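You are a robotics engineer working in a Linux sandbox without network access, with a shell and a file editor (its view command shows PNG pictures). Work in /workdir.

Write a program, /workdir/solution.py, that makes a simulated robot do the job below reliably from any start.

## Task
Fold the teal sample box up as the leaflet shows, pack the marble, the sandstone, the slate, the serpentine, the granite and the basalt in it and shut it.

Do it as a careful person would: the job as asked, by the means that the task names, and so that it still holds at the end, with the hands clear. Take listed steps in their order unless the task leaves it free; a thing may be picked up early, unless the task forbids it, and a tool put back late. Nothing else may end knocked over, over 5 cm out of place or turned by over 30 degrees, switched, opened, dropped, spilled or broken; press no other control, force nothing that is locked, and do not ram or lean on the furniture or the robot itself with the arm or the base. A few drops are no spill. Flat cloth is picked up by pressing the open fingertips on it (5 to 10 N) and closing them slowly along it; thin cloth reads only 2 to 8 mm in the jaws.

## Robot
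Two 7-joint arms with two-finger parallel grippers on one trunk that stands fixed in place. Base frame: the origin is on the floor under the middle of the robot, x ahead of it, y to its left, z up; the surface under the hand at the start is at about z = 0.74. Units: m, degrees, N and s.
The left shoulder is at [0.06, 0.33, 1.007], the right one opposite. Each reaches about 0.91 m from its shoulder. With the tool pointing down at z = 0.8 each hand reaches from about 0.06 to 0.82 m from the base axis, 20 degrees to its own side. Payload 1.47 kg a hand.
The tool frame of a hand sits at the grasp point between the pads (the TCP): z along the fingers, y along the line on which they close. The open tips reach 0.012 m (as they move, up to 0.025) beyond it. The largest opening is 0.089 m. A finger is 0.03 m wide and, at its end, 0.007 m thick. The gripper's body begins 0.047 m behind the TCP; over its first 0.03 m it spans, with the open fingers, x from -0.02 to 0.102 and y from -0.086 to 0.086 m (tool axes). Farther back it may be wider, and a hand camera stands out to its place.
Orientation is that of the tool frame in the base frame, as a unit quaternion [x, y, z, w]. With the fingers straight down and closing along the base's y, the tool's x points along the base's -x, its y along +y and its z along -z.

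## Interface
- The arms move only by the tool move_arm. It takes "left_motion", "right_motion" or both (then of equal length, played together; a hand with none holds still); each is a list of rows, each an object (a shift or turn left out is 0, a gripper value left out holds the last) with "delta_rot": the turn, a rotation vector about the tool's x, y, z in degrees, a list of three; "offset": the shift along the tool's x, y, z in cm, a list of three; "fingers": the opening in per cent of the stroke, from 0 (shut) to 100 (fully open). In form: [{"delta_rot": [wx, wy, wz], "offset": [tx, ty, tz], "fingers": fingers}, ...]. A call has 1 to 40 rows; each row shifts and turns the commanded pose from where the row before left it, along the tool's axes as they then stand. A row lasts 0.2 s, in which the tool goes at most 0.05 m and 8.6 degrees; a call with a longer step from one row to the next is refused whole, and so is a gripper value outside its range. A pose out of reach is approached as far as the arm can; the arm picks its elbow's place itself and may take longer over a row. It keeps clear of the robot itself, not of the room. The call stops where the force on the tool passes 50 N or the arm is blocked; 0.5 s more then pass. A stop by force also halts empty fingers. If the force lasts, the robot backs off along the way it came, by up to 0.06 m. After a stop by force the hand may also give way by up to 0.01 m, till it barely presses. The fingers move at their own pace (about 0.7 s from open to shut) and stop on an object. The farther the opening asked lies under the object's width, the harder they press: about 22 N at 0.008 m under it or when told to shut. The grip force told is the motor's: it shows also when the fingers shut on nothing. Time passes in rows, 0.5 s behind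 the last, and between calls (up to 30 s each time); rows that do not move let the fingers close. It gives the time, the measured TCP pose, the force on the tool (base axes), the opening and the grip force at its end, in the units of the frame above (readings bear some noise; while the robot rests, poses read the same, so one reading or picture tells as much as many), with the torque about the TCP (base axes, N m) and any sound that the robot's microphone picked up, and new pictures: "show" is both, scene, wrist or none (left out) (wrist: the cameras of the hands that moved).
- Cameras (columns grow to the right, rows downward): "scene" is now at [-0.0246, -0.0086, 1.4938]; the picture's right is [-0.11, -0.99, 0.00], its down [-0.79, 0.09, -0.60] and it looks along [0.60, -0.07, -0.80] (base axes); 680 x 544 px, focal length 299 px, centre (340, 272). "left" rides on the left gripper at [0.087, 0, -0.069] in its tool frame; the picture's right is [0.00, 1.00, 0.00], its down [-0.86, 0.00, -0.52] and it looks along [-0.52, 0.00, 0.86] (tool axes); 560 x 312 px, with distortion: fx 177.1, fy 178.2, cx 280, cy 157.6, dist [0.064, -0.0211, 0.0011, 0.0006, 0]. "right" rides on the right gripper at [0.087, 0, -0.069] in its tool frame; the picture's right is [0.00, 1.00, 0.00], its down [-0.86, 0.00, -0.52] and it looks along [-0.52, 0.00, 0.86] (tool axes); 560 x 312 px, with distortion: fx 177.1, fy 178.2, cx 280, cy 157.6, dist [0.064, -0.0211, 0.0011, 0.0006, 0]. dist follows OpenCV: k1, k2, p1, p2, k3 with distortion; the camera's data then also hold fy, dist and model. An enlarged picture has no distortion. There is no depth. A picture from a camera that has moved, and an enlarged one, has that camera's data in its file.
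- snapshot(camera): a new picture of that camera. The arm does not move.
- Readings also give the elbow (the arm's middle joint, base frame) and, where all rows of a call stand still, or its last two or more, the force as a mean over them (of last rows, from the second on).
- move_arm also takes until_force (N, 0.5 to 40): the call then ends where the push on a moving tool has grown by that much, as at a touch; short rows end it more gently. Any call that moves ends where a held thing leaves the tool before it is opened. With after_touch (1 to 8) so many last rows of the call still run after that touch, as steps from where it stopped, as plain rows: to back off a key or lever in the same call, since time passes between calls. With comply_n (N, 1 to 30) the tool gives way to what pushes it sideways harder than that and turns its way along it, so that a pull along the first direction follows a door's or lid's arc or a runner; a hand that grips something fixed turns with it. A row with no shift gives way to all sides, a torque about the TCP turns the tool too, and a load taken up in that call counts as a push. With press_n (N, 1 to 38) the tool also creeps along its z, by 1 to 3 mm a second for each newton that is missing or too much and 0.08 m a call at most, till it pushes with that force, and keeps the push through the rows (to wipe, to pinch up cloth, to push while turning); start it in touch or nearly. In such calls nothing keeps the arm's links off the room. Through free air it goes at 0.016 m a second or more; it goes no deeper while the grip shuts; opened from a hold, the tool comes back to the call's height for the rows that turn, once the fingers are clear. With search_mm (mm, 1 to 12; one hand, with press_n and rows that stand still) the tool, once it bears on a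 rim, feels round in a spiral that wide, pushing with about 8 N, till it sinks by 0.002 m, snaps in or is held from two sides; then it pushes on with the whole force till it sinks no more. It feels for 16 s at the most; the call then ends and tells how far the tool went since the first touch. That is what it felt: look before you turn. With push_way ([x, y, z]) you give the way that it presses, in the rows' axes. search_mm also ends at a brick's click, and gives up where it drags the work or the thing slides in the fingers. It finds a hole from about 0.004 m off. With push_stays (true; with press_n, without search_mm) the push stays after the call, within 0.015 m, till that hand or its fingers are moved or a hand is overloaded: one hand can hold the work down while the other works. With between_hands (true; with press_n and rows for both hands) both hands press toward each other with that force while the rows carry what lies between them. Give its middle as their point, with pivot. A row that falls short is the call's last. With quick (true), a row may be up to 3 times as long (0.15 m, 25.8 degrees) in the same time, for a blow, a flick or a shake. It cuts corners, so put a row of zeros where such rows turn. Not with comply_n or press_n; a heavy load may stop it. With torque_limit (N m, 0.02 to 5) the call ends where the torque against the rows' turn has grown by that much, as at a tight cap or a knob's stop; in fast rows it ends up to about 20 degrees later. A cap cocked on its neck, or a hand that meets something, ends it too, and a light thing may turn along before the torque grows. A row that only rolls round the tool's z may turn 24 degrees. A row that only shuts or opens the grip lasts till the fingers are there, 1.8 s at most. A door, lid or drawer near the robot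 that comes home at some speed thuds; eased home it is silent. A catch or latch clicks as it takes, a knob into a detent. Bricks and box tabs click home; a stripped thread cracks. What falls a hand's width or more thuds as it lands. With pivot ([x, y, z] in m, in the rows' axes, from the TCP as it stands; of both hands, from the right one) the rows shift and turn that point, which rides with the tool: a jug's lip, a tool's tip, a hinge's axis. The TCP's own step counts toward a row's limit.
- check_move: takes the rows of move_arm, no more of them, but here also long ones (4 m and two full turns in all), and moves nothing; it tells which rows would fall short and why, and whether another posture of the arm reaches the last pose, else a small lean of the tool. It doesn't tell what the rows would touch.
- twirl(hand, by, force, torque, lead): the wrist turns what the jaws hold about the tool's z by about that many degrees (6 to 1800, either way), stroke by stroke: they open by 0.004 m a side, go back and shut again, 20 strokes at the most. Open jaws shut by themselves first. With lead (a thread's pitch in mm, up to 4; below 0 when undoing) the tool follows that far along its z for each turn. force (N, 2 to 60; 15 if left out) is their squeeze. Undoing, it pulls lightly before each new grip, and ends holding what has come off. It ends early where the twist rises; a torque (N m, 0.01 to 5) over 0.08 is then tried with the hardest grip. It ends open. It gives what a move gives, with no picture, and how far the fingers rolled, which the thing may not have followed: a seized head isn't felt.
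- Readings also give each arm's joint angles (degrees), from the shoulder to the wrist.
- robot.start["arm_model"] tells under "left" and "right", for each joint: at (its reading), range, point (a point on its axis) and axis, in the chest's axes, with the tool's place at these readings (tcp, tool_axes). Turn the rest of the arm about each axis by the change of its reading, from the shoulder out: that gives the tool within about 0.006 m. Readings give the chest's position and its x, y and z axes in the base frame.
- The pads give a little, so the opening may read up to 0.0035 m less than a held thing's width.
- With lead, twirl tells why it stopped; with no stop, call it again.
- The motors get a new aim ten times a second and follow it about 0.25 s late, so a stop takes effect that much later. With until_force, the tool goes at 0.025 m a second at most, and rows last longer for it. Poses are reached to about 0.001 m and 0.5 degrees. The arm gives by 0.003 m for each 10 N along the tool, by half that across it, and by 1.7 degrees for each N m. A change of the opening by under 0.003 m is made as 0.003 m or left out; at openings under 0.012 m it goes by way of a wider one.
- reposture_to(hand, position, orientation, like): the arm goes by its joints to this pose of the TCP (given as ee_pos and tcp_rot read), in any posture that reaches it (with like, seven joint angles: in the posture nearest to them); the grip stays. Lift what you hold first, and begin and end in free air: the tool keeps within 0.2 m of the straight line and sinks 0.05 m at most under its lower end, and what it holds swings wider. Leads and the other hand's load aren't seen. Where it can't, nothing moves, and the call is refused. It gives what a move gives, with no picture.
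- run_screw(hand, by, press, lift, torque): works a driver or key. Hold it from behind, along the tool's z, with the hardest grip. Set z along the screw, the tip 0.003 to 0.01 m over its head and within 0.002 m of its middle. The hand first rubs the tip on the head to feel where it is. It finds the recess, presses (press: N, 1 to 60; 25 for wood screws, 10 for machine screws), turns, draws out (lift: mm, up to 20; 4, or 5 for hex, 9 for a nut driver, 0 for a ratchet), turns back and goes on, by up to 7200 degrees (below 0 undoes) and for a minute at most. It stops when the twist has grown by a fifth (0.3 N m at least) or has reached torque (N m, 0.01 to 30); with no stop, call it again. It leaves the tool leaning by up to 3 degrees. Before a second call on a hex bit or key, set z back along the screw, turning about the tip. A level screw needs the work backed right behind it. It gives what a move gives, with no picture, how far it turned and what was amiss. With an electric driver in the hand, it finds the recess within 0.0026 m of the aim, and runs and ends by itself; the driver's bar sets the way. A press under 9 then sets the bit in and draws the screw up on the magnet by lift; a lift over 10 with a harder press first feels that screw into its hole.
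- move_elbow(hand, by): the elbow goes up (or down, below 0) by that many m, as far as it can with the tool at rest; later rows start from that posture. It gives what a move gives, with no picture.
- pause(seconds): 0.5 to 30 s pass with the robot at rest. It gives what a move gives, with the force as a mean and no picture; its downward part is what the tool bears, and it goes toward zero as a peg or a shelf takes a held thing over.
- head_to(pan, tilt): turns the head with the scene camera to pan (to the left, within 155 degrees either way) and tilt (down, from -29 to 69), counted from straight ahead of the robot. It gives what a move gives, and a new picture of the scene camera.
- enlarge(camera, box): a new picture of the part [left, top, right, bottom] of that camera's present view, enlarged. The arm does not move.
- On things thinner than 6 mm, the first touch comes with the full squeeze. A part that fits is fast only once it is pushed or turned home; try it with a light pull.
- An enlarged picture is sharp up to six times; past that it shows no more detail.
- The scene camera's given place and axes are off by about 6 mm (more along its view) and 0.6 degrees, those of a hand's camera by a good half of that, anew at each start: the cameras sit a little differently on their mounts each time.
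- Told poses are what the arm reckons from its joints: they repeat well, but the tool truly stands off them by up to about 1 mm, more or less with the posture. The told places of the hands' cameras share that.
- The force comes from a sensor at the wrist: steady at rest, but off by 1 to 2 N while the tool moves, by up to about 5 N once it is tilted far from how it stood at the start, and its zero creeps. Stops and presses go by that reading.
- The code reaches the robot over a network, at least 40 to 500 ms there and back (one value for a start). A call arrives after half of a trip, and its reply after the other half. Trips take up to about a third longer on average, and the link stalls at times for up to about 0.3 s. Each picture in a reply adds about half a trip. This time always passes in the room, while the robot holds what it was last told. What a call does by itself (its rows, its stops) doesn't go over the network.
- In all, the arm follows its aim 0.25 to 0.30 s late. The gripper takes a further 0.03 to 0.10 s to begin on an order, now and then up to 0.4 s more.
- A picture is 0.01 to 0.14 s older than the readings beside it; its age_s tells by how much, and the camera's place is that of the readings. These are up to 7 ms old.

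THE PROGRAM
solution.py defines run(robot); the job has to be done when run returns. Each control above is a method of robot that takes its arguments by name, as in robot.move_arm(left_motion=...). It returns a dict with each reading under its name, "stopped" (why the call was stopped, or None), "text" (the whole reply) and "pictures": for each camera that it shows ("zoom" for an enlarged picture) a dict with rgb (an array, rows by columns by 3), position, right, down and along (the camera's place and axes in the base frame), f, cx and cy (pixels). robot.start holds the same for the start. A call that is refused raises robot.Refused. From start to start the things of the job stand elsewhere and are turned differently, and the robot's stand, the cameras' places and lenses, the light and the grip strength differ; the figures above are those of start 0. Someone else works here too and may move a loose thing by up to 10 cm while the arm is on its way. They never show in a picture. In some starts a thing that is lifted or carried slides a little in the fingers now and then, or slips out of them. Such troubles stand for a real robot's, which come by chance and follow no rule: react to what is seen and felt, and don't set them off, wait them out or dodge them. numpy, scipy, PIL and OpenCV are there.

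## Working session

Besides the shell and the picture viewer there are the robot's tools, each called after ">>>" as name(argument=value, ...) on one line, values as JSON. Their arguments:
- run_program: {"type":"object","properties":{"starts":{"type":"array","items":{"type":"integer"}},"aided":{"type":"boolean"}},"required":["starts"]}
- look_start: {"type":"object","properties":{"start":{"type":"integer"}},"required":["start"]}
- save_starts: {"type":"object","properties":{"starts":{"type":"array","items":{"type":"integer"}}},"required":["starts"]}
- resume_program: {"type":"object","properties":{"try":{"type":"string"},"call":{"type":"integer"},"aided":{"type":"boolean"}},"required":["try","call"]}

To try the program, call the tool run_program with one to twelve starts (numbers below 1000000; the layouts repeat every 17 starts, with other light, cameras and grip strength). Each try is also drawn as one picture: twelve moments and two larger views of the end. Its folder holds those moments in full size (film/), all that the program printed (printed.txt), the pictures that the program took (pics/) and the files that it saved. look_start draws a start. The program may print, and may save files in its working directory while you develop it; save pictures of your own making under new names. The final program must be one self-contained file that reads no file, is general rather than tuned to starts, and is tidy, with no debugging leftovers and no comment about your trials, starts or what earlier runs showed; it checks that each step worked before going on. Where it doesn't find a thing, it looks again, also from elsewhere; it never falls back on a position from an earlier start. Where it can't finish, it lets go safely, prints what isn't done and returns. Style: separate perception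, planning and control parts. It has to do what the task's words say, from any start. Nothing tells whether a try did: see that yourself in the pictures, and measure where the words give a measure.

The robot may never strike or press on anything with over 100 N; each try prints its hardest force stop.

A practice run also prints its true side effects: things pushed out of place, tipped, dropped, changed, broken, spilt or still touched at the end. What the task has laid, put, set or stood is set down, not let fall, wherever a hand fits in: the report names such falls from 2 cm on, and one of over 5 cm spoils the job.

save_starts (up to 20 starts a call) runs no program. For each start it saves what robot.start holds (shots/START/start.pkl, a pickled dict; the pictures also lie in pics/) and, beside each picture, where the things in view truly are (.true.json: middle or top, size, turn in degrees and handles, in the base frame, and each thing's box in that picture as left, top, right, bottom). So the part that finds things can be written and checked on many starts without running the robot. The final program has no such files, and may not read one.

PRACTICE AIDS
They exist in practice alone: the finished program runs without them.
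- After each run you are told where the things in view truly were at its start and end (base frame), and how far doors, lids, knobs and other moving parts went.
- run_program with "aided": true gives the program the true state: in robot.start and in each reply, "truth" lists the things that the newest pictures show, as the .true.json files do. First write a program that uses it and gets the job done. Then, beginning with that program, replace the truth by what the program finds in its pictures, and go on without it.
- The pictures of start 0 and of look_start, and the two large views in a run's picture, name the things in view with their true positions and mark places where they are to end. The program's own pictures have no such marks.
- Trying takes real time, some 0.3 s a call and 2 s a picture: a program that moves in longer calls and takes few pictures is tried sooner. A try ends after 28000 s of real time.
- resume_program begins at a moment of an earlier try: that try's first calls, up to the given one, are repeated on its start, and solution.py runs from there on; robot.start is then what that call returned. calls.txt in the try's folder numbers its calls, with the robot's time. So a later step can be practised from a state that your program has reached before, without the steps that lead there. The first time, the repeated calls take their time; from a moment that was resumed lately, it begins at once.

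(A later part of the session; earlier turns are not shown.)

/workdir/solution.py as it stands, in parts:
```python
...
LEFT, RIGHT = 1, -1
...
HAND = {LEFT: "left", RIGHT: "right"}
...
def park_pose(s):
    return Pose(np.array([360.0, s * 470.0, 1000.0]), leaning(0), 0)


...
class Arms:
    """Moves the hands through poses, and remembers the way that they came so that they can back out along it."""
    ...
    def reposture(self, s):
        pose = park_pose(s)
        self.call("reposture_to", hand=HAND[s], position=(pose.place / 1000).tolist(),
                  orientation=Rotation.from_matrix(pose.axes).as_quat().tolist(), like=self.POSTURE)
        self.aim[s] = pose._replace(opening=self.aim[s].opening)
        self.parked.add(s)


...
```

```bash
cd /workdir && cat src/f_job.py
```

```text
# ======================================================================================================================
# The job
# ======================================================================================================================


class Job:
    """Each step begins and ends with the hands parked and a look at the box, and is repeated till it has worked."""

    def __init__(self, robot):
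        self.arms, self.eyes = Arms(robot), Eyes(robot)
        self.box = self.table = self.lid_place = None
        self.loose, self.packed, self.scene_before = {}, {}, {}
        self.goal = "finding the box and the stones"
        self.level = TABLE_Z + 200

    def do(self):
        self.survey()
        for s in (RIGHT, LEFT):
            ears = {f"{HAND[s]} {end} ear": (-13, -35, 5) for end in END.values()}
            self.achieve_fold([HAND[s] + " side"], 84, 80, self.fold_side, s, also=ears)
        for s in (LEFT, RIGHT):
            self.achieve_fold([HAND[s] + " front ear"], 93, 84, self.fold_ear, s, FRONT)
        self.achieve_fold(["front wall"], 25, 19, self.crease_front_wall)
        self.achieve("locking the front wall", self.front_wall_is_locked, self.roll_front_wall,
                     {"front wall": (89.5, 10, 95), "wall top": (85.5, 0, 95), "inner wall": (93.5, 0, 110)})
        for s in (LEFT, RIGHT):
            self.achieve_fold([HAND[s] + " back ear"], 93, 84, self.fold_ear, s, BACK)
        self.clear_the_lid()
        self.achieve_fold(["back wall"], 38, 27, self.crease_back_wall)
        self.pack_stones()
        self.lid_place = closing_place(self.box, self.table)
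        self.achieve_fold(["left wing", "right wing"], 56, 42, self.fold_wings, also={"back wall": (45, 25, 70)})
        self.achieve_fold(["tuck flap"], 65, 50, self.fold_tuck_flap, also={"back wall": (45, 25, 70)})
        self.lower_wings()
        self.achieve("shutting the lid", self.lid_is_shut, self.shut_lid,
                     {"back wall": (89.8, 80, 92), "lid": (89.5, 30, 96), "tuck flap": (90.5, 50, 100),
                      "left wing": (88, 40, 95), "right wing": (88, 40, 95)}, 5)

    def give_up(self, trouble):
        """Lets go, takes the hands away and tells what is not done."""
        with suppress(Trouble):
            self.arms.back_out()
            self.arms.park(self.level)
        missing = [name for name in STONES if name not in self.packed]
        print(f"Not done: {self.goal} ({trouble}). Not packed: {', '.join(missing) or 'none'}. The box is not shut.")

    # ---- Trying and checking -----------------------------------------------------------------------------------------

    def achieve(self, goal, reached, act, folds, tries=4):
        """Acts till the goal is reached. Folds gives, for the panels that it moves, the fold expected and its range."""
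        for attempt in range(tries):
            self.goal = goal
            if reached():
                return
            self.level = self.box.corners()[:, 2].max() + 30
            expected = self.box.but(folds={name: fold[0] for name, fold in folds.items()})
            guesses = [expected, self.box]
            try:
                act(attempt)
            except Trouble as trouble:
                print(f"While {goal}: {trouble}")
                self.arms.back_out()
                guesses.reverse()
            self.goal = goal
            self.level = max(self.level, expected.corners()[:, 2].max() + 30, self.box.origin[2] + 100)
            self.arms.park(self.level)
            self.look([guess.but(self.box.origin, self.box.yaw) for guess in guesses],
                      {name: fold[1:] for name, fold in folds.items()})
            self.look_for_stones()
        if not reached():
            raise Trouble(f"{tries} tries failed")

    def achieve_fold(self, names, expected, least, act, *arguments, also=None):
        def reached():
            return all(self.box.folds[name] > least for name in names)

        self.achieve("folding the " + " and the ".join(names), reached, lambda attempt: act(attempt, *arguments),
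                     dict.fromkeys(names, (expected, -30, expected + 25)) | (also or {}))

    def achieve_place(self, goal, place):
        def reached():
            return np.linalg.norm(self.box.origin - place.origin) < 15 and abs(self.box.yaw - place.yaw) < 4

        self.achieve(goal, reached, lambda _: self.slide_box(place), {})

    def look(self, guesses, moved):
        self.box = self.eyes.look_at(guesses, moved)
        if self.box.gape() < HALF_OPEN:
            self.arms.approach({RIGHT: lid_view_pose(self.box, RIGHT)}, self.level)
            self.box = self.eyes.look_at_lid(RIGHT, self.box)
            self.arms.park(self.level)

    def look_for_stones(self, names=None):
        """Looks over the table for these stones, or else for those that are not yet packed."""
        names = names or [name for name in STONES if name not in self.packed]
        for name, stone in self.eyes.find_stones(names, self.table, self.box).items():
            self.note(name, stone)

    def approach(self, poses):
        """Brings the hands to just short of the box and makes sure that it still stands where it did."""
        self.arms.approach(poses, max(self.level, self.box.origin[2] + 100))
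        self.check_box()

    def check_box(self):
        if self.eyes.box_has_moved(self.box):
            raise Trouble("the box has moved")

    def known_stones(self, leaving_out=None):
        return ([stone for name, stone in self.loose.items() if name != leaving_out]
                + [stone.put_in(self.box) for stone in self.packed.values()])

    def obstacles(self, leaving_out=None):
        return np.vstack([self.table.leaflet_points(), stone_points(self.known_stones(leaving_out))])

    def survey(self):
        """Finds the blank, learns the cameras' mounts on it, and finds the table and the stones."""
        for s in HAND:
            self.arms.reposture(s)
        for _ in range(3):
            box = self.eyes.find_blank()
            views = [self.eyes.last_look]
            for s in HAND:
                for pose in calibration_poses(box, s):
                    self.arms.move(s, [pose])
                    views.append(self.eyes.snapshot(HAND[s]))
                if s == RIGHT:
                    height = self.feel_table(box)
                self.arms.park(self.level)
            if not self.eyes.box_has_moved(box):
                break
        else:
            raise Trouble("the box keeps moving")
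        self.box, self.eyes.mounts = calibrate(box.but([*box.origin[:2], height]), views, 0.1)
        self.table = TableMap(self.eyes.snapshot("scene"), self.box)
        self.look([self.box], {})
        self.look_for_stones()

    def feel_table(self, box):
        """The table's height, from a light touch on the flat blank's floor."""
        self.arms.move(RIGHT, [tip_pose(box, (0, 0, w), leaning(0)) for w in (120, 25)])
        if not self.arms.move(RIGHT, [tip_pose(box, (0, 0, -15), leaning(0))], 2, until_force=3):
            raise Trouble("the finger did not reach the box")
        return box.origin[2] + self.arms.tip(RIGHT, box)[2] - CARD + 0.4

    # ---- Holding and moving the box ----------------------------------------------------------------------------------

    def grip_sides(self, hands, u, w, lean, other=None):
        """Grips the side walls of these hands, and tells their poses. The other hand may come along to a pose."""
        grips = {s: side_grip(self.box, s, u, w, lean) for s in hands}
        self.make_room([grip[1] for grip in grips.values()])
        self.approach({s: grip[0] for s, grip in grips.items()} | (other or {}))
        self.arms.descend({s: [grip[1]] for s, grip in grips.items()})
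        self.arms.pinch({s: grip[2] for s, grip in grips.items()}, 6)
        return {s: grip[2][-1] for s, grip in grips.items()}

    def let_go(self, hands):
        self.arms.move_together({s: [self.arms.aim[s]._replace(opening=18)] * 3 for s in hands})
        self.arms.trail = []

    def slide_box(self, place):
        box, grips = self.box, self.grip_sides(HAND, 0, 32, 0)
        self.arms.move_together({s: slide_path(box, place, grip) for s, grip in grips.items()}, 12, 3, holding=True)
        self.box = box.but(place.origin, place.yaw)
        self.let_go(HAND)

    def draw_near(self):
        self.achieve_place("bringing the back of the box within reach", place_within_reach(self.box, self.table))

    def set_straight(self):
        """Brings the box to where its lid can be worked, unless the lid is already over its sides."""
        if self.box.gape() > HALF_OPEN:
            self.achieve_place("setting the box straight", self.lid_place)

    # ---- Folding -----------------------------------------------------------------------------------------------------

    def fold_side(self, attempt, s):
        """One hand holds the floor down; the other lifts the side by its edge and bends it far over."""
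        arms, box = self.arms, self.box
        u = side_place(box, s, self.obstacles())
        self.make_room([side_finger(box, s, u, SIDE_EDGE + 5, 0)])
        self.approach({-s: floor_hold(box, -s, u, 60), s: side_finger(box, s, u, SIDE_EDGE + 5, 60)})
        arms.descend({-s: [floor_hold(box, -s, u, 9)], s: [side_finger(box, s, u, SIDE_EDGE + 5, 9)]})
        arms.bear(-s, 22, -UP)
        relieved = arms.aim[-s]._replace(place=arms.aim[-s].place + arms.force(-s) * (0.5, 0.5, 0))
        arms.press(-s, 22, -UP, [between(arms.aim[-s], relieved, min(1, k / 5)) for k in range(1, 8)], push_stays=True)
        arms.move(s, [side_finger(box, s, u, SIDE_EDGE + 5, 4)], 4)
        if not arms.move(s, [side_finger(box, s, u, SIDE_EDGE + 5, -5)], 2, until_force=3):
            raise Trouble("the finger did not reach the table")
        table = arms.tip(s, box)[2]
        shift = self.lift_edge(s, u, table) if box.folds[HAND[s] + " side"] < 45 else 0
        up, over, back = side_strokes(box, s, u, SIDE_HINGE + shift, table, 155 + 3 * attempt)
        arms.move(s, up, 6)
        arms.move(s, over, 4)
        arms.wait(5 + 2 * attempt)
        arms.move(s, back, 8)
        arms.trail = []
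        arms.rise(-s, box.origin[2] + 100)

    def lift_edge(self, s, u, table):
        """Carries the cut edge up by friction, twice, so that the side stays off the table. Tells the blank's shift."""
        arms, box = self.arms, self.box
        inward, edge, lifts = -s * box.axes[:, 1], SIDE_EDGE, 0
        for newtons in (13, 13, 16, 16, 16):
            arms.move(s, [side_finger(box, s, u, SIDE_EDGE + v, table + w) for v, w in ((5, 4), (2, 0))], 3)
            arms.bear(s, newtons, inward, 7)
            felt = s * arms.tip(s, box, -FINGER_HALF)[1]
            standing = felt < edge - 6
            if not standing:
                edge, arms.aim[s] = felt, side_finger(box, s, u, felt, table)
                arms.press(s, newtons, inward, edge_arc(box, s, u, edge, table))
                lifts += arms.force(s) @ inward < -4
            arms.aim[s] = arms.aim[s]._replace(place=arms.aim[s].place + 4 * inward)
            arms.move(s, [side_finger(box, s, u, SIDE_EDGE + 8, arms.tip(s, box)[2])], 5)
            arms.resync(s)
            if standing or lifts == 2:
                break
        return edge + 1 - SIDE_EDGE

    def fold_ear(self, attempt, s, end):
        if end == BACK:
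            self.draw_near()
        down, sweep, squeeze, away = ear_strokes(self.box, s, end, 18 - 2 * attempt)
        self.make_room(down + sweep)
        self.grip_sides([-s], 0, 22, 0, {s: down[0]})
        self.arms.descend({s: down[1:]})
        self.arms.move(s, sweep, 5)
        self.arms.move(s, squeeze, 3)
        self.arms.wait(2.5 + attempt)
        self.arms.move(s, away, 10)
        self.let_go([-s])

    def pitch(self, attempt, end, top, seconds):
        """Creases a wall against the table by tipping the box over it; with both hands once one has not been enough."""
        paths = plan_pitch(self.box, end, top, self.obstacles(), 2 if attempt else 1)
        self.make_room(sum(paths.values(), []))
        self.grip_sides(paths, *PITCH_GRIP[end])
        self.arms.move_together(paths, 20, 3, holding=True)
        self.arms.wait(seconds)
        self.arms.move_together({s: path[::-1] for s, path in paths.items()}, 20, 6, holding=True)
        self.let_go(paths)

    def crease_front_wall(self, attempt):
        self.pitch(attempt, FRONT, 58 + 4 * attempt, 1 + attempt)

    def crease_back_wall(self, attempt):
        self.draw_near()
        self.pitch(attempt, BACK, 90, 4 + 2 * attempt)

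    def roll_front_wall(self, _):
        """One hand rolls the flap over the ears while the other holds the box; that one then seats the tabs."""
        arms, box = self.arms, self.box
        s = min(HAND, key=lambda hand: max(strain(hand, pose) for stroke in roll_strokes(box, hand) for pose in stroke))
        down, up, over, low = roll_strokes(box, s)
        self.make_room(down)
        self.grip_sides([-s], 38, 18, 0, {s: down[0]})
        arms.descend({s: down[1:]})
        arms.move(s, up, 8)
        arms.move(s, over, 4)
        arms.move(s, low, 3)
        arms.bear(s, 22, -UP)
        self.let_go([-s])
        arms.rise(-s, box.origin[2] + 85)
        for _ in range(3):
            self.seat_tabs(-s)
            if arms.clicks >= TABS:
                break
        arms.rise(s, box.origin[2] + 100)

    def front_wall_is_locked(self):
        return self.arms.clicks > 0 and self.box.folds["front wall"] > 85

    def seat_tabs(self, s):
        """Squeezes the doubled front wall at its foot and presses on its top, so that the tabs click home."""
        arms = self.arms
        down, squeeze, rock, off, onto = pinch_strokes(self.box, s)
        arms.move(s, down[:1])
        arms.descend({s: down[1:]})
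        arms.move(s, squeeze, 3)
        arms.move(s, rock, 3, 2)
        if arms.gap(s) > 12.5:
            arms.move(s, rock, 3, 2)
        arms.move(s, off, 3)
        arms.move(s, onto, 20)
        for newtons, rows in ((8, 6), (24, 14)):
            arms.bear(s, newtons, -UP, rows)
        arms.rise(s, self.box.origin[2] + 85)
        arms.trail = []

    # ---- Packing -----------------------------------------------------------------------------------------------------

    def pack_stones(self):
        """Packs the stones in their order, and then any that could not be got at or is still seen on the table."""
        def achieve_packing(name):
            self.achieve(f"packing the {name}", lambda: name in self.packed, lambda _: self.pack(name), {}, 5)

        for name in STONES:
            with suppress(Trouble):
                achieve_packing(name)
        self.look_for_stones(STONES)
        for name in STONES:
            achieve_packing(name)

    def clear_the_lid(self):
        """Sets aside the stones that the raised lid would keep the hands from."""
        lid = card_points(self.box.but(folds={"back wall": 40}))
        for name, slot in zip(STONES, itertools.chain(*SLOT_GROUPS)):
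            def reachable():
                return name not in self.loose or best_grip(self.loose[name], HAND, [slot.across], [0], lid).effort < 0.9

            self.achieve(f"setting the {name} aside", reachable, lambda _: self.set_aside(name), {})

    def make_room(self, poses):
        """Sets aside the stones that lie where a hand has to go."""
        for name, stone in list(self.loose.items()):
            if min(clearance([pose], pose.opening, stone_points([stone])) for pose in poses) < 2:
                self.set_aside(name)
                self.arms.park(self.level)

    def set_aside(self, name):
        stone, points = self.loose[name], np.vstack([self.obstacles(name), card_points(self.box)])
        grip = best_grip(stone, HAND, (ENDS, SIDES), (0, 20, 35), points)
        self.transfer(name, grip, free_spot(stone, grip.hand, self.box, self.table, self.known_stones(name)), 0, points)

    def pack(self, name):
        if name not in self.loose:
            self.search_for(name)
        if name in self.packed:
            return
        stone, points = self.loose[name], np.vstack([self.obstacles(name), card_points(self.box)])
        plan = plan_packing(stone, self.box, free_slots(stone.size, list(self.packed.values())), points)
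        if plan:
            self.transfer(name, *plan, points)
        else:
            self.set_aside(name)

    def note(self, name, stone):
        """Keeps in mind where a stone lies: packed in the box, or loose."""
        self.packed.pop(name, None)
        self.loose.pop(name, None)
        if self.arms.clicks and fits_in(stone.seen_from(self.box)):
            self.packed[name] = stone.seen_from(self.box)
        else:
            self.loose[name] = stone

    def search_for(self, name):
        """Looks with the hands' cameras where the scene has changed, and where the box hides the table."""
        points = np.vstack([self.obstacles(), card_points(self.box)])
        now = self.eyes.snapshot("scene")
        changed = changed_places(self.scene_before.get(name, now), now, self.table)
        hidden = [self.box.point(u, v, 0) for u, v in ((-25, 0), (190, -170), (190, 170), (330, 0))]
        for place in changed + hidden:
            found = peering_pose(place, points)
            if found:
                s, pose = found
                self.arms.approach({s: pose}, self.level)
                view = self.eyes.snapshot(HAND[s])
                self.arms.park(self.level)
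                stone = name_stones(spot_stones(view, self.table, self.box)).get(name)
                if stone is None and name in self.scene_before:
                    stone = spot_stray(view, place, self.box, self.known_stones())
                if stone:
                    self.note(name, stone)
                    return
        raise Trouble("it is not to be seen")

    def transfer(self, name, grip, goal, slide, points):
        """Picks the stone up, sets it down at the goal, and notes how it lies there."""
        self.scene_before[name] = self.eyes.snapshot("scene")
        self.pick_up(self.loose.pop(name), grip)
        self.set_down(goal, grip, slide, points)
        placed = self.eyes.check_stone(grip.hand, goal)
        if placed is None:
            raise Trouble("it does not lie where it was put")
        self.note(name, placed)

    def pick_up(self, stone, grip):
        arms, s = self.arms, grip.hand
        arms.approach({s: stone_pose(stone, grip, stone.size[2] + 25)}, self.level)
        stone = self.eyes.check_stone(s, stone)
        if stone is None:
            raise Trouble("it is no longer where it was seen")
        arms.descend({s: [stone_pose(stone, grip, w) for w in (stone.size[2] + 12, 6)]})
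        arms.open(s, grip.width - 12)
        self.check_grip(s, grip.width)

    def set_down(self, goal, grip, slide, points):
        """Carries the held stone over the goal, lowers it till it touches, and lets go."""
        arms, s = self.arms, grip.hand

        def over_goal(w, back=0):
            pose = stone_pose(goal, grip, w, grip.width - 12)
            return pose._replace(place=pose.place + back * self.box.axes[:, 0])

        path = carry_path(s, arms.aim[s], over_goal(6, slide), self.box, grip.width, goal.size[1 - grip.across], points)
        arms.move(s, path[:1], 20, holding=True)
        arms.move(s, path[1:], 35, holding=True)
        self.check_box()
        self.check_grip(s, grip.width)
        if arms.move(s, [over_goal(14, slide)], 5, holding=True, until_force=6):
            if arms.pose(s).place[2] > over_goal(20).place[2]:
                raise Trouble("it came down on something")
        else:
            if slide:
                arms.move(s, [over_goal(9, slide), over_goal(9)], 3, holding=True)
            arms.move(s, [over_goal(2)], 2, holding=True, until_force=4)
        arms.open(s, grip.width + 3.5)
        arms.trail = []
        arms.move(s, [raised(arms.aim[s], 25)], 10)
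        arms.move(s, [stone_pose(goal, grip, goal.size[2] + 38)], 20)

    def check_grip(self, s, width):
        if self.arms.gap(s) < width - 5:
            self.arms.open(s, width + 9)
            self.arms.trail = []
        if abs(self.arms.gap(s) - width) > 5:
            raise Trouble("the stone is not in the fingers")

    # ---- Shutting ----------------------------------------------------------------------------------------------------

    def crease_flaps(self, strokes, seconds):
        """Raises the lid by its flaps, grips them and bends them over."""
        down, up, grip, fold, away = by_stroke(strokes)
        self.approach({s: path[0] for s, path in down.items()})
        self.arms.descend(down)
        self.arms.move_together(up, 12)
        self.arms.pinch(grip, 10)
        self.arms.move_together(fold)
        self.arms.wait(seconds)
        self.arms.move_together(away)

    def fold_wings(self, attempt):
        self.set_straight()
        self.crease_flaps({s: wing_strokes(self.box, s, 100) for s in HAND}, 3 + 2 * attempt)

    def fold_tuck_flap(self, attempt):
        self.set_straight()
        self.crease_flaps({RIGHT: tuck_strokes(self.box, RIGHT, 118)}, 3 + 2 * attempt)

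    def lower_wings(self):
        def reached():
            """The wings are in, and the tuck flap is either in or still has room to swing in."""
            return self.box.gape() < FLAP_INSIDE or FLAP_ROOM < self.box.gape() < 35

        self.achieve("lowering the wings into the box", reached, self.guide_wings, {
            "back wall": (90, 30, 92), "lid": (62, 0, 90), "left wing": (87, 40, 95), "right wing": (87, 40, 95)}, 6)

    def guide_wings(self, _):
        """Both hands lower the lid with its wings held in between the side walls, and wait for its crease to set."""
        self.set_straight()
        down, up, forward, away = by_stroke({s: guide_strokes(self.box, s) for s in HAND})
        self.approach({s: path[0] for s, path in down.items()})
        self.arms.descend(down)
        self.arms.move_together(up, 12)
        self.arms.move_together(forward, 8)
        self.arms.wait(20)
        self.arms.move_together(away, 8)

    def shut_lid(self, _):
        """One hand backs the box while the other tucks the flap in and presses the lid down."""
        self.lower_wings()
        arms, stop = self.arms, backstop(self.box, LEFT)
        down, press = shut_strokes(self.box, RIGHT)
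        self.approach({LEFT: stop[0]})
        arms.descend({LEFT: stop[1:2]})
        arms.move(LEFT, stop[2:], 5)
        arms.approach({RIGHT: down[0]}, self.level)
        arms.descend({RIGHT: down[1:]})
        if arms.move(RIGHT, press, 4, 4, until_force=8):
            raise Trouble("the lid has met something")
        arms.wait(2)
        arms.rise(RIGHT, self.level)
        arms.move(LEFT, stop[1::-1], 20)

    def lid_is_shut(self):
        return self.box.gape() < 4 and self.eyes.flaps_are_in(self.box)


def run(robot):
    job = Job(robot)
    try:
        job.do()
    except Trouble as trouble:
        job.give_up(trouble)
```

View /workdir/runs/089_start313442/film.png

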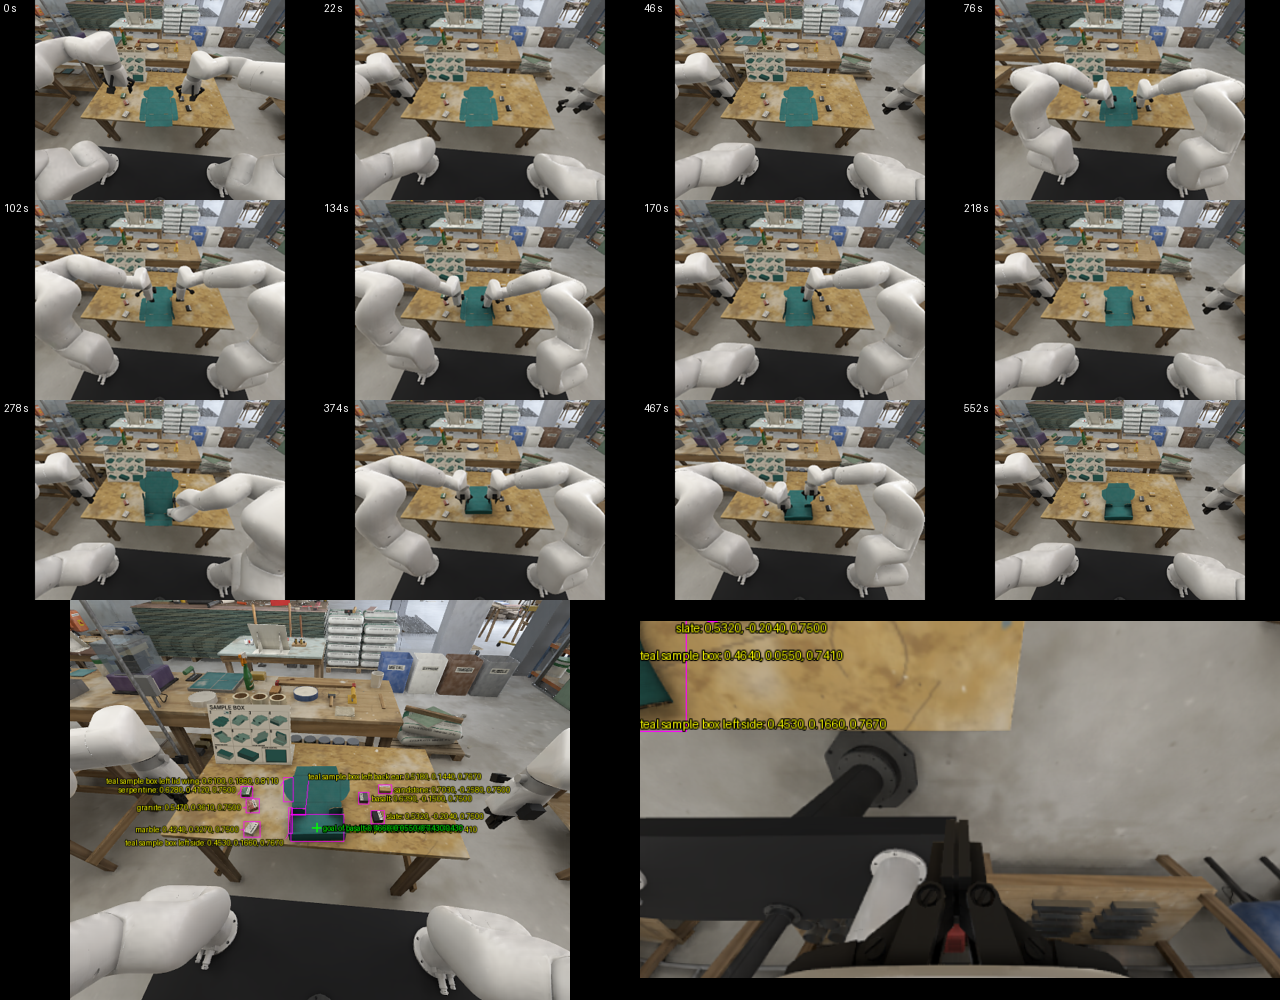

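```bash
cd /workdir && cat runs/089_start313442/calls.txt | sed -n 195,262p | tr '\n' ';' ; ls runs/089_start313442/pics | tail; grep -n "def park_pose" -A12 src/d_plan.py; grep -n "def lifted" -A8 src/*.py; grep -n "def plan_pitch" -A40 src/d_plan.py; cat dev/wrap.py
```

```text
195 424.9 s move_arm;196 425.6 s move_arm;197 426.6 s move_arm;198 429.8 s move_arm;199 431.1 s reposture_to;200 433.7 s move_arm;201 434.5 s reposture_to;202 434.5 s enlarge;203 435.5 s enlarge;204 436.9 s enlarge;205 441.7 s move_arm;206 441.8 s enlarge;207 444.5 s move_arm;208 446.4 s move_arm;209 449.2 s move_arm;210 458.6 s move_arm;211 460.2 s move_arm;212 463.3 s pause;213 466.9 s move_arm;214 468.3 s move_arm;215 469.3 s move_arm;216 470.1 s move_arm;217 473.1 s move_arm;218 474.7 s reposture_to;219 477.7 s move_arm;220 478.9 s reposture_to;221 479.0 s enlarge;222 479.8 s enlarge;223 481.0 s enlarge;224 482.2 s snapshot;225 486.4 s move_arm;226 486.5 s snapshot;227 489.7 s move_arm;228 491.4 s move_arm;229 492.4 s move_arm;230 494.1 s move_arm;231 494.2 s enlarge;232 495.8 s move_arm;233 497.8 s move_arm;234 499.2 s move_arm;235 500.4 s move_arm;236 501.5 s move_arm;237 501.6 s snapshot;238 502.5 s move_arm;239 505.1 s move_arm;240 506.0 s reposture_to;241 506.1 s enlarge;242 506.3 s enlarge;243 507.7 s enlarge;244 511.4 s move_arm;245 511.4 s enlarge;246 513.9 s move_arm;247 516.0 s move_arm;248 524.1 s move_arm;249 528.7 s pause;250 533.1 s move_arm;251 534.5 s move_arm;252 535.9 s move_arm;253 538.1 s move_arm;254 541.4 s move_arm;255 542.8 s move_arm;256 545.0 s move_arm;257 552.0 s reposture_to;277_right.json
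277_right.png
281_zoom.json
281_zoom.png
282_zoom.json
282_zoom.png
283_zoom.json
283_zoom.png
286_zoom.json
286_zoom.png
70:def park_pose(s):
71-    return Pose(np.array([360.0, s * 470.0, 1000.0]), leaning(0), 0)
72-
73-
74-def between(first, second, share):
75-    twist = Rotation.from_matrix(first.axes.T @ second.axes).as_rotvec()
76-    return Pose(first.place + share * (second.place - first.place),
77-                first.axes @ Rotation.from_rotvec(share * twist).as_matrix(), second.opening)
78-
79-
80-def by_stroke(strokes):
81-    """From each hand's strokes, the hands' paths for each stroke."""
82-    return [dict(zip(strokes, paths)) for paths in zip(*strokes.values())]
src/d_plan.py:65:def lifted(pose, level):
src/d_plan.py-66-    """The pose raised till the fingertips are not under that level."""
src/d_plan.py-67-    return raised(pose, max(0, level - pose.place[2] - tip_depth(0) * pose.axes[2, 2]))
src/d_plan.py-68-
src/d_plan.py-69-
src/d_plan.py-70-def park_pose(s):
src/d_plan.py-71-    return Pose(np.array([360.0, s * 470.0, 1000.0]), leaning(0), 0)
src/d_plan.py-72-
src/d_plan.py-73-
245:def plan_pitch(box, end, top, points, most_hands):
246-    """The hands that tip the box most easily, drawing it no more than need be, and their paths as far as they reach."""
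247-    options = []
248-    for hands, draw in itertools.product([(LEFT,), (RIGHT,), (LEFT, RIGHT)][:most_hands + 1], range(0, 101, 25)):
249-        paths = {s: pitch_path(box, s, end, top, draw) for s in hands}
250-        effort = max(awkwardness(s, path, 0, points) for s, path in paths.items())
251-        options.append((max(effort, 0.9), -len(hands), draw, effort, len(options), paths))
252-    paths = min(options)[-1]
253-    return {s: list(itertools.takewhile(lambda pose: strain(s, pose) < 0.97, path)) for s, path in paths.items()}
254-
255-
256-def path_strain(s, path):
257-    return max(strain(s, pose) for pose in path)
258-
259-
260-def place_within_reach(box, table):
261-    """The box drawn toward the robot as far as its back needs, and turned straighter if that is not enough."""
262-    def ear_strain(place):
263-        return max(path_strain(s, ear_strokes(place, s, BACK, 18)[0]) for s in HAND)
264-
265-    def cost(place):
266-        return max(ear_strain(place), min(path_strain(s, pitch_path(place, s, BACK, 90)) for s in HAND), 0.6)
267-
268-    for share in (1, 0.5, 0):
269-        places = [box.but(box.point(-pull, 0, 0), share * box.yaw) for pull in (0, *range(20, 131, 5))]
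270-        best = min(places[:1] + [place for place in places if table.margin(floor_corners(place)).min() > 12], key=cost)
271-        if ear_strain(best) < 0.97:
272-            break
273-    return best
274-
275-
276-def roll_strokes(box, s):
277-    """Down before the front flap, up with it till it stands, and over its top till the inner wall hangs inside."""
278-    outline = np.array([(7, 0), (-7, 0), (FINGER_BACK, 8), (-FINGER_BACK, 8)])
279-
280-    def at(u, w):
281-        return tip_pose(box, (u, s * 30, w), outward(s, 15), x=FINGER_HALF)
282-
283-    def pushing(angle):
284-        top = min(90, angle - min(12, angle / 2))
285-        radius, normal = 30 + 6 * min(1, angle / 90), np.array([-cos(angle), sin(angle)])


# ---------------------------------------------------------------- dev wrapper
import pickle, base64, zlib, time, traceback
np.set_printoptions(precision=1, suppress=True, linewidth=220)
RESUME = None
STOP_AFTER = None
LOG = open("log.txt", "w", buffering=1)
def log(*a): print(*a, file=LOG)
class Spy:
    def __init__(s, r): s.r = r; s.n = 0; s.start = r.start; s.Refused = r.Refused; s.truth = {}; s.job = None
    def __getattr__(s, name):
        def f(**kw):
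            out = getattr(s.r, name)(**kw); s.n += 1
            if out.get("truth"):
                t = out["truth"]; t = t.get("things", t) if isinstance(t, dict) else t
                s.truth = {x["name"].replace("teal sample box ", "").replace("lid wing", "wing").replace("lid flap", "tuck flap"): x for x in t}
            if "left_ee_pos" in out and s.job.box is not None and name != "reposture_to":
                b = s.job.box; line = f"[{s.n}] {name[:4]} {traceback.extract_stack()[-1].name if 0 else [f.name for f in traceback.extract_stack() if f.name not in ('f','call','move','move_together','play','pinch','descend','press','<lambda>','ach')][-1]}"
                for h in ("left", "right"):
                    if h + "_motion" in kw:
                        R = Rotation.from_quat(out[h + "_tcp_rot"]).as_matrix(); g = out[h + "_finger_gap"] * 1000
                        line += f" | {h[0]}{len(kw[h+'_motion'])} {b.local(np.array(out[h+'_ee_pos'])*1000+R[:,2]*tip_depth(g))} F{np.array(out[h+'_contact_force'])@b.axes} g{g:.1f}"
                if out["stopped"]: line += " STOP " + out["stopped"][:110]
                for l in out["text"].splitlines():
                    if "out of reach" in l or "heard" in l: line += " ## " + l[:200]
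                log(line)
            return out
        return f
def compare(job, spy):
    b, T = job.box, spy.truth; o = f"[{spy.n}] LOOK ({b.origin[0]:.1f},{b.origin[1]:.1f},{b.origin[2]:.1f},{b.yaw:.1f}) sup{np.mean(support(b, job.eyes.last_look)):.2f}"
    t = T.get("teal sample box")
    if t: o += f" err{b.origin[:2]-np.array(t['centre'][:2])*1000} {wrap(b.yaw-t['yaw']-90,180):.1f} tilt{t['tilt']}"
    for k, v in b.folds.items():
        tr = T.get(k, {}).get("now")
        if abs(v) > 2 or abs(tr or 0) > 2:
            o += f" {''.join(w[0] for w in k.split()) if ' ' in k else k}={v:.0f}" + (f"/{tr:.0f}" if tr is not None and abs(tr - v) > 1.5 else "")
    return o
class Stop(Exception): pass
def run(robot):
    spy = Spy(robot); job = spy.job = Job(spy); look, achieve, check, find = job.look, job.achieve, job.eyes.check_stone, job.eyes.find_stones
    skipping = [RESUME is not None]; t0 = time.time()
    def look2(guesses, moved):
        try: look(guesses, moved)
        finally: pickle.dump((job.eyes.mounts, [(g.origin, g.yaw, g.folds) for g in guesses], moved, spy.truth), open(f"look{spy.n}.pkl", "wb"))
        log(compare(job, spy))
    def err(name, st):
        t = spy.truth.get(name); return f"{name[:4]}" + (f"{st.origin[:2]-np.array(t['centre'][:2])*1000}{wrap(st.yaw-t['yaw'],180):.0f}" if t else f"{st.origin[:2]}")
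    def check2(s, guess, *a):
        st = check(s, guess, *a); name = job.goal.split()[2]
        log(f"[{spy.n}] check", st and err(name, st), st and job.box.local(st.origin)); return st
    def find2(*a):
        f = find(*a); log(f"[{spy.n}] STONES", " ".join(err(n, s) for n, s in f.items())); return f
    def ach(goal, *a, **k):
        if skipping[0] and goal != RESUME[0]: return
        skipping[0] = False
        log(f"[{spy.n}] == {goal} ({time.time()-t0:.0f}s)")
        e = job.eyes
        pickle.dump((spy.n, goal, dict(box=(job.box.origin, job.box.yaw, job.box.folds), table=job.table.__dict__ | {"cells": None}, loose={n: (s.origin, s.yaw, s.size) for n, s in job.loose.items()},
                    packed={n: (s.origin, s.yaw, s.size) for n, s in job.packed.items()}, locked=job.arms.clicks, mounts=e.mounts)), open(f"state{spy.n}.pkl", "wb"))
        achieve(goal, *a, **k)
        if goal == STOP_AFTER: raise Stop
    lid = job.eyes.look_at_lid
    def lid2(s, box):
        pickle.dump((job.eyes.mounts, [(box.origin, box.yaw, box.folds)], {}, spy.truth), open(f"lid{spy.n+1}.pkl", "wb"))
        b = lid(s, box); log(f"[{spy.n}] CHECK lid", *(f"{k}={box.folds[k]:.1f}>{b.folds[k]:.1f}/{spy.truth.get(k, {}).get('now')}" for k in ("back wall", "lid", "tuck flap")), b.origin - box.origin); return b
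    job.eyes.look_at_lid = lid2
    note = job.note
    def note2(name, st): note(name, st); log(f"[{spy.n}] CHECK noted", err(name, st), st.size, job.box.local(st.origin), round(wrap(st.yaw - job.box.yaw, 180)), name in job.packed, [spy.truth.get(name, {}).get(k) for k in ("centre", "tilt")])
    job.note = note2
    job.look, job.achieve, job.eyes.check_stone, job.eyes.find_stones = look2, ach, check2, find2
    if RESUME:
        def survey():
            st = pickle.loads(zlib.decompress(base64.b64decode(RESUME[1])))
            job.box = Box(*st["box"]); job.table = TableMap.__new__(TableMap); job.table.__dict__.update(st["table"])
            job.table.cells = np.indices(TableMap.SHAPE).transpose(1, 2, 0) * TableMap.CELL + TableMap.CORNER
            job.loose = {n: Stone(*s) for n, s in st["loose"].items()}; job.arms.clicks = 2 * bool(st["locked"])
            job.packed = {n: Stone(*s) if len(s) == 3 else Stone((*s, 3), 90) for n, s in st["packed"].items()}
            job.eyes.mounts = st["mounts"]; job.eyes.snapshot("scene")
            for s in HAND: job.arms.reposture(s)
            job.look([job.box], {})
        job.survey = survey
    try: job.do(); print("DONE", compare(job, spy))
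    except Trouble as trouble: job.give_up(trouble)
    except Stop: print("stopped", compare(job, spy))
```

```bash
cd /workdir && cp solution.py /tmp/final_089.py && cat >> solution.py <<'EOF'


def run(robot):
    st = robot.start
    for k in st:
        if "ee_pos" in k or "joint" in k or "elbow" in k or "tcp_rot" in k:
            print(k, st[k])
    print(st["text"][:1500])
    arms = Arms(robot)
    for s in HAND:
        try:
            arms.reposture(s)
            print("ok", s, arms.reading[HAND[s] + "_joint angles"], arms.reading["t"])
        except Trouble as t:
            print("refused", s, t)
    print(st["arm_model"]["right"] if "arm_model" in st else None)
EOF
```

```text
(no output)
```

>>> resume_program(try="089_start313442", call=254)

```text
start 313442: the program ran to its end; ended at 546 s after 2 calls; force stops 0; side effects: none; picture: runs/090_start313442/film.png
truly, at the start (base frame, m): teal sample box middle [0.515, 0.058, 0.741], turned -84.0 degrees; marble middle [0.424, 0.327, 0.75], turned -15.0 degrees; teal sample box inside top [0.517, 0.058, 0.743], turned -84.0 degrees; sandstone middle [0.824, -0.178, 0.75], turned 90.0 degrees; slate middle [0.532, -0.204, 0.75], turned 9.0 degrees; serpentine middle [0.628, 0.412, 0.75], turned 5.0 degrees; granite middle [0.547, 0.361, 0.75], turned 32.0 degrees; basalt middle [0.639, -0.15, 0.75], turned -177.0 degrees; teal sample box right front ear middle [0.436, -0.088, 0.741], turned to -0.0 degrees (shut 90.0, open 0.0); teal sample box right side middle [0.528, -0.079, 0.741], turned to 0.0 degrees (shut 90.0, open 0.0); teal sample box front wall middle [0.423, 0.049, 0.741], turned to -0.0 degrees (shut 90.0, open 0.0); teal sample box wall top middle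 [0.394, 0.046, 0.741], turned to -0.0 degrees (shut 90.0, open 0.0); teal sample box right back ear middle [0.62, -0.07, 0.741], turned to 0.0 degrees (shut 90.0, open 0.0); teal sample box inner wall middle [0.366, 0.043, 0.741], turned to -0.0 degrees (shut 90.0, open 0.0); teal sample box left front ear middle [0.41, 0.185, 0.741], turned to -0.0 degrees (shut 90.0, open 0.0); teal sample box left side middle [0.502, 0.194, 0.741], turned to 0.0 degrees (shut 90.0, open 0.0)
truly, at the end (base frame, m): teal sample box middle [0.479, 0.094, 0.741], turned -93.0 degrees; marble middle [0.424, 0.327, 0.75], turned -15.0 degrees; teal sample box inside top [0.481, 0.094, 0.743], turned -93.0 degrees; sandstone middle [0.703, -0.258, 0.75], turned 92.0 degrees; slate middle [0.532, -0.204, 0.75], turned 9.0 degrees; serpentine middle [0.628, 0.412, 0.75], turned 5.0 degrees; granite middle [0.547, 0.361, 0.75], turned 32.0 degrees; basalt middle [0.639, -0.15, 0.75], turned -177.0 degrees; teal sample box left side middle [0.485, 0.206, 0.767], turned to 90.1 degrees (shut 90.0, open 0.0); teal sample box left front ear middle [0.42, 0.18, 0.767], turned to 89.6 degrees (shut 90.0, open 0.0); teal sample box left back ear middle [0.547, 0.173, 0.767], turned to 89.7 degrees (shut 90.0, open 0.0); teal sample box wall top middle [0.415, 0.098, 0.793], turned to 87.8 degrees (shut 90.0, open 0.0); teal sample box left lid wing middle [0.647, 0.211, 0.808], turned to 0.3 degrees (shut 90.0, open 0.0); teal sample box front wall middle [0.412, 0.098, 0.767], turned to 89.4 degrees (shut 90.0, open 0.0); teal sample box inner wall middle [0.419, 0.098, 0.768], turned to 91.4 degrees (shut 90.0, open 0.0)
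truly, parts that move: teal sample box right front ear turns from 90 (shut) to 0 (open) degrees: -0 at the start, -28.3 to 160.9 on the way, 89.6 at the end; teal sample box right side turns from 90 (shut) to 0 (open) degrees: 0 at the start, 0 to 147 on the way, 90.1 at the end; teal sample box front wall turns from 90 (shut) to 0 (open) degrees: -0 at the start, -0 to 90.8 on the way, 89.4 at the end; teal sample box wall top turns from 90 (shut) to 0 (open) degrees: -0 at the start, -0 to 98.7 on the way, 87.8 at the end; teal sample box right back ear turns from 90 (shut) to 0 (open) degrees: 0 at the start, -28.2 to 161.1 on the way, 91.8 at the end; teal sample box inner wall turns from 90 (shut) to 0 (open) degrees: -0 at the start, -0 to 108.3 on the way, 91.4 at the end; teal sample box left front ear turns from 90 (shut) to 0 (open) degrees: -0 at the start, -31.5 to 158.3 on the way, 89.6 at the end; teal sample box left side turns from 90 (shut) to 0 (open) degrees: 0 at the start, 0 to 147.7 on the way, 90.1 at the end
left_ee_pos [0.4767, 0.1682, 0.7821]
left_tcp_rot [0.918, 0.042, 0.393, -0.021]
left_joint angles [-107.0, -30.9, 150.6, 154.8, 39.2, -37.3, 17.3]
left_elbow [0.14, 0.156, 1.2349]
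right_ee_pos [0.36, -0.4698, 1.0002]
right_tcp_rot [1.0, 0.002, -0.002, 0.001]
right_joint angles [-4.3, -29.9, -17.2, 137.9, -9.1, 71.2, -16.5]
right_elbow [-0.043, -0.3379, 1.2861]
left joints allow a turn about the tool's z of [320.0, -170.0]
t: 541.3
left_ee_pos: [0.4767, 0.1682, 0.7821]
left_tcp_rot: [0.918, 0.042, 0.393, -0.021]
left_contact_force: [0.7, 0.1, -0.1]
left_ft_torque: [0.01, 0.09, -0.01]
left_finger_gap: 0.0181
left_gripper_force: 0.1
left_joint angles: [-107.0, -30.9, 150.6, 154.8, 39.2, -37.3, 17.3]
left_elbow: [0.14, 0.156, 1.2349]
right_ee_pos: [0.36, -0.4698, 1.0002]
right_tcp_rot: [1.0, 0.002, -0.002, 0.001]
right_contact_force: [0.1, -0.4, 0.8]
right_ft_torque: [0.05, 0.02, 0.02]
right_finger_gap: 0.0
right_gripper_force: 21.2
right_joint angles: [-4.3, -29.9, -17.2, 137.9, -9.1, 71.2, -16.5]
right_elbow: [-0.043, -0.3379, 1.2861]
left joints allow a turn about the tool's z of: [320.0, -170.0]
chest position: [0.0, 0.0001, 1.0069]
chest axes: [[1.0, 0.0, 0.0], [0.0, 1.0, 0.0], [0.0, 0.0, 1.0]]
head pan, tilt: [4.1, 49.5]
ok 1 [-3.9, -30.2, -17.6, 138.2, -9.4, 70.9, -16.2] 545.4
ok -1 [-4.3, -29.9, -17.2, 137.9, -9.1, 71.2, -16.5] 546.2
{'at': [52.9, -9.59, -24.33, 121.38, -4.33, 67.53, -149.48], 'range': [[-175.0, 175.0], [-116.0, 118.0], [-175.0, 175.0], [-3.0, 181.0], [-175.0, 175.0], [-95.0, 178.0], [-175.0, 175.0]], 'point': [[0.06, -0.33, 0.0], [0.06, -0.33, 0.0], [0.0305, -0.3689, 0.2889], [0.0762, -0.3444, 0.2969], [0.3772, -0.1737, 0.2368], [0.3772, -0.1737, 0.2368], [0.4426, -0.1352, 0.1397]], 'axis': [[0.0, 0.0, 1.0], [-0.7976, 0.6032, 0.0], [-0.1005, -0.1329, 0.986], [-0.4818, 0.8736, 0.0687], [0.7955, 0.4689, -0.3838], [-0.5082, 0.8613, -0.001], [-0.0009, -0.0018, -1.0]], 'slides': [False, False, False, False, False, False, False], 'tcp':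 [0.4424, -0.1355, -0.0101], 'tool_axes': [[-1.0, -0.0004, 0.0009], [-0.0004, 1.0, -0.0018], [-0.0009, -0.0018, -1.0]]}
```

```bash
cd /workdir && cp /tmp/final_089.py solution.py && cat >> solution.py <<'EOF'


def run(robot):
    st = robot.start
    for k in st:
        if k.startswith("left") and ("ee_pos" in k or "joint" in k or "elbow" in k or "tcp_rot" in k):
            print(k, st[k])
    arms = Arms(robot)
    s = LEFT
    for offset in ((0, 0, 0), (0, 0, 0), (60, 0, 60), (100, -80, 100), (0, 0, 0)):
        pose = park_pose(s)
        try:
            r = robot.reposture_to(hand="left", position=((pose.place + offset) / 1000).tolist(),
                  orientation=Rotation.from_matrix(pose.axes).as_quat().tolist(), like=Arms.POSTURE)
            print("ok", offset, r["left_joint angles"], r["t"])
        except robot.Refused as t:
            print("refused", offset, t)
EOF
```

```text
(no output)
```

>>> resume_program(try="089_start313442", call=253)

```text
start 313442: the program ran to its end; ended at 548 s after 5 calls; force stops 0; side effects: none; picture: runs/091_start313442/film.png
truly, at the start (base frame, m): teal sample box middle [0.515, 0.058, 0.741], turned -84.0 degrees; marble middle [0.424, 0.327, 0.75], turned -15.0 degrees; teal sample box inside top [0.517, 0.058, 0.743], turned -84.0 degrees; sandstone middle [0.824, -0.178, 0.75], turned 90.0 degrees; slate middle [0.532, -0.204, 0.75], turned 9.0 degrees; serpentine middle [0.628, 0.412, 0.75], turned 5.0 degrees; granite middle [0.547, 0.361, 0.75], turned 32.0 degrees; basalt middle [0.639, -0.15, 0.75], turned -177.0 degrees; teal sample box right front ear middle [0.436, -0.088, 0.741], turned to -0.0 degrees (shut 90.0, open 0.0); teal sample box right side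 middle [0.528, -0.079, 0.741], turned to 0.0 degrees (shut 90.0, open 0.0); teal sample box front wall middle [0.423, 0.049, 0.741], turned to -0.0 degrees (shut 90.0, open 0.0); teal sample box wall top middle [0.394, 0.046, 0.741], turned to -0.0 degrees (shut 90.0, open 0.0); teal sample box right back ear middle [0.62, -0.07, 0.741], turned to 0.0 degrees (shut 90.0, open 0.0); teal sample box inner wall middle [0.366, 0.043, 0.741], turned to -0.0 degrees (shut 90.0, open 0.0); teal sample box left front ear middle [0.41, 0.185, 0.741], turned to -0.0 degrees (shut 90.0, open 0.0); teal sample box left side middle [0.502, 0.194, 0.741], turned to 0.0 degrees (shut 90.0, open 0.0)
truly, at the end (base frame, m): teal sample box middle [0.464, 0.055, 0.741], turned -84.0 degrees; marble middle [0.424, 0.327, 0.75], turned -15.0 degrees; teal sample box inside top [0.466, 0.055, 0.743], turned -84.0 degrees; sandstone middle [0.703, -0.258, 0.75], turned 92.0 degrees; slate middle [0.532, -0.204, 0.75], turned 9.0 degrees; serpentine middle [0.628, 0.412, 0.75], turned 5.0 degrees; granite middle [0.547, 0.361, 0.75], turned 32.0 degrees; basalt middle [0.639, -0.15, 0.75], turned -177.0 degrees; teal sample box left side middle [0.453, 0.166, 0.767], turned to 90.1 degrees (shut 90.0, open 0.0); teal sample box left front ear middle [0.393, 0.13, 0.767], turned to 89.6 degrees (shut 90.0, open 0.0); teal sample box left lid wing middle [0.61, 0.196, 0.811], turned to 0.3 degrees (shut 90.0, open 0.0); teal sample box left back ear middle [0.518, 0.144, 0.767], turned to 90.5 degrees (shut 90.0, open 0.0)
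truly, parts that move: teal sample box right front ear turns from 90 (shut) to 0 (open) degrees: -0 at the start, -28.3 to 160.9 on the way, 89.6 at the end; teal sample box right side turns from 90 (shut) to 0 (open) degrees: 0 at the start, 0 to 147 on the way, 90.1 at the end; teal sample box front wall turns from 90 (shut) to 0 (open) degrees: -0 at the start, -0 to 90.8 on the way, 89.4 at the end; teal sample box wall top turns from 90 (shut) to 0 (open) degrees: -0 at the start, -0 to 98.7 on the way, 87.8 at the end; teal sample box right back ear turns from 90 (shut) to 0 (open) degrees: 0 at the start, -28.2 to 161.1 on the way, 91.8 at the end; teal sample box inner wall turns from 90 (shut) to 0 (open) degrees: -0 at the start, -0 to 108.3 on the way, 91.4 at the end; teal sample box left front ear turns from 90 (shut) to 0 (open) degrees: -0 at the start, -31.5 to 158.3 on the way, 89.6 at the end; teal sample box left side turns from 90 (shut) to 0 (open) degrees: 0 at the start, 0 to 147.7 on the way, 90.1 at the end
left_ee_pos [0.3594, 0.4702, 1.0008]
left_tcp_rot [1.0, 0.001, 0.001, 0.002]
left_joint angles [-92.2, 53.7, 111.1, 115.8, 131.3, -90.0, -149.3]
left_elbow [0.1, 0.557, 1.1959]
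left joints allow a turn about the tool's z of [30.0, -360.0]
ok (0, 0, 0) [-4.0, -30.0, -17.7, 138.0, -9.2, 71.0, -16.5] 543.6
ok (0, 0, 0) [-3.9, -30.0, -17.7, 138.0, -9.2, 71.0, -16.4] 544.4
ok (60, 0, 60) [-1.3, -19.0, -16.8, 119.9, -5.5, 78.4, -16.2] 545.5
ok (100, -80, 100) [-8.1, -14.2, -0.3, 110.0, -0.1, 84.0, -8.3] 546.6
ok (0, 0, 0) [-3.7, -30.0, -18.0, 138.0, -9.2, 71.1, -16.2] 548.3
```

```bash
cd /workdir && cp /tmp/final_089.py solution.py && cat >> solution.py <<'EOF'


def run(robot):
    s = LEFT
    pose = park_pose(s)
    quat = Rotation.from_matrix(pose.axes).as_quat().tolist()
    flipped = robot.start["left_joint angles"]
    def go(offset, like):
        try:
            r = robot.reposture_to(hand="left", position=((pose.place + offset) / 1000).tolist(), orientation=quat, like=like)
            return r["left_joint angles"]
        except robot.Refused as t:
            return None
    offsets = [(0, 0, 0), (0, 0, 0), (0, 0, 100), (80, 0, 100), (100, -80, 60), (0, 0, -40)]
    for k in range(24):
        first = offsets[k % 6]
        out = []
        for offset in [first] + offsets:
            j = go(offset, Arms.POSTURE)
            out.append((offset, j and round(j[5])))
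            if j: break
        go((0, 0, 0), Arms.POSTURE)
        back = []
        for offset in offsets * 2:
            j = go(offset, flipped)
            back.append(j and round(j[5]))
            if j: break
        if any(offset): go((0, 0, 0), flipped)
        print(k, out, "back", back)
EOF
```

```text
(no output)
```

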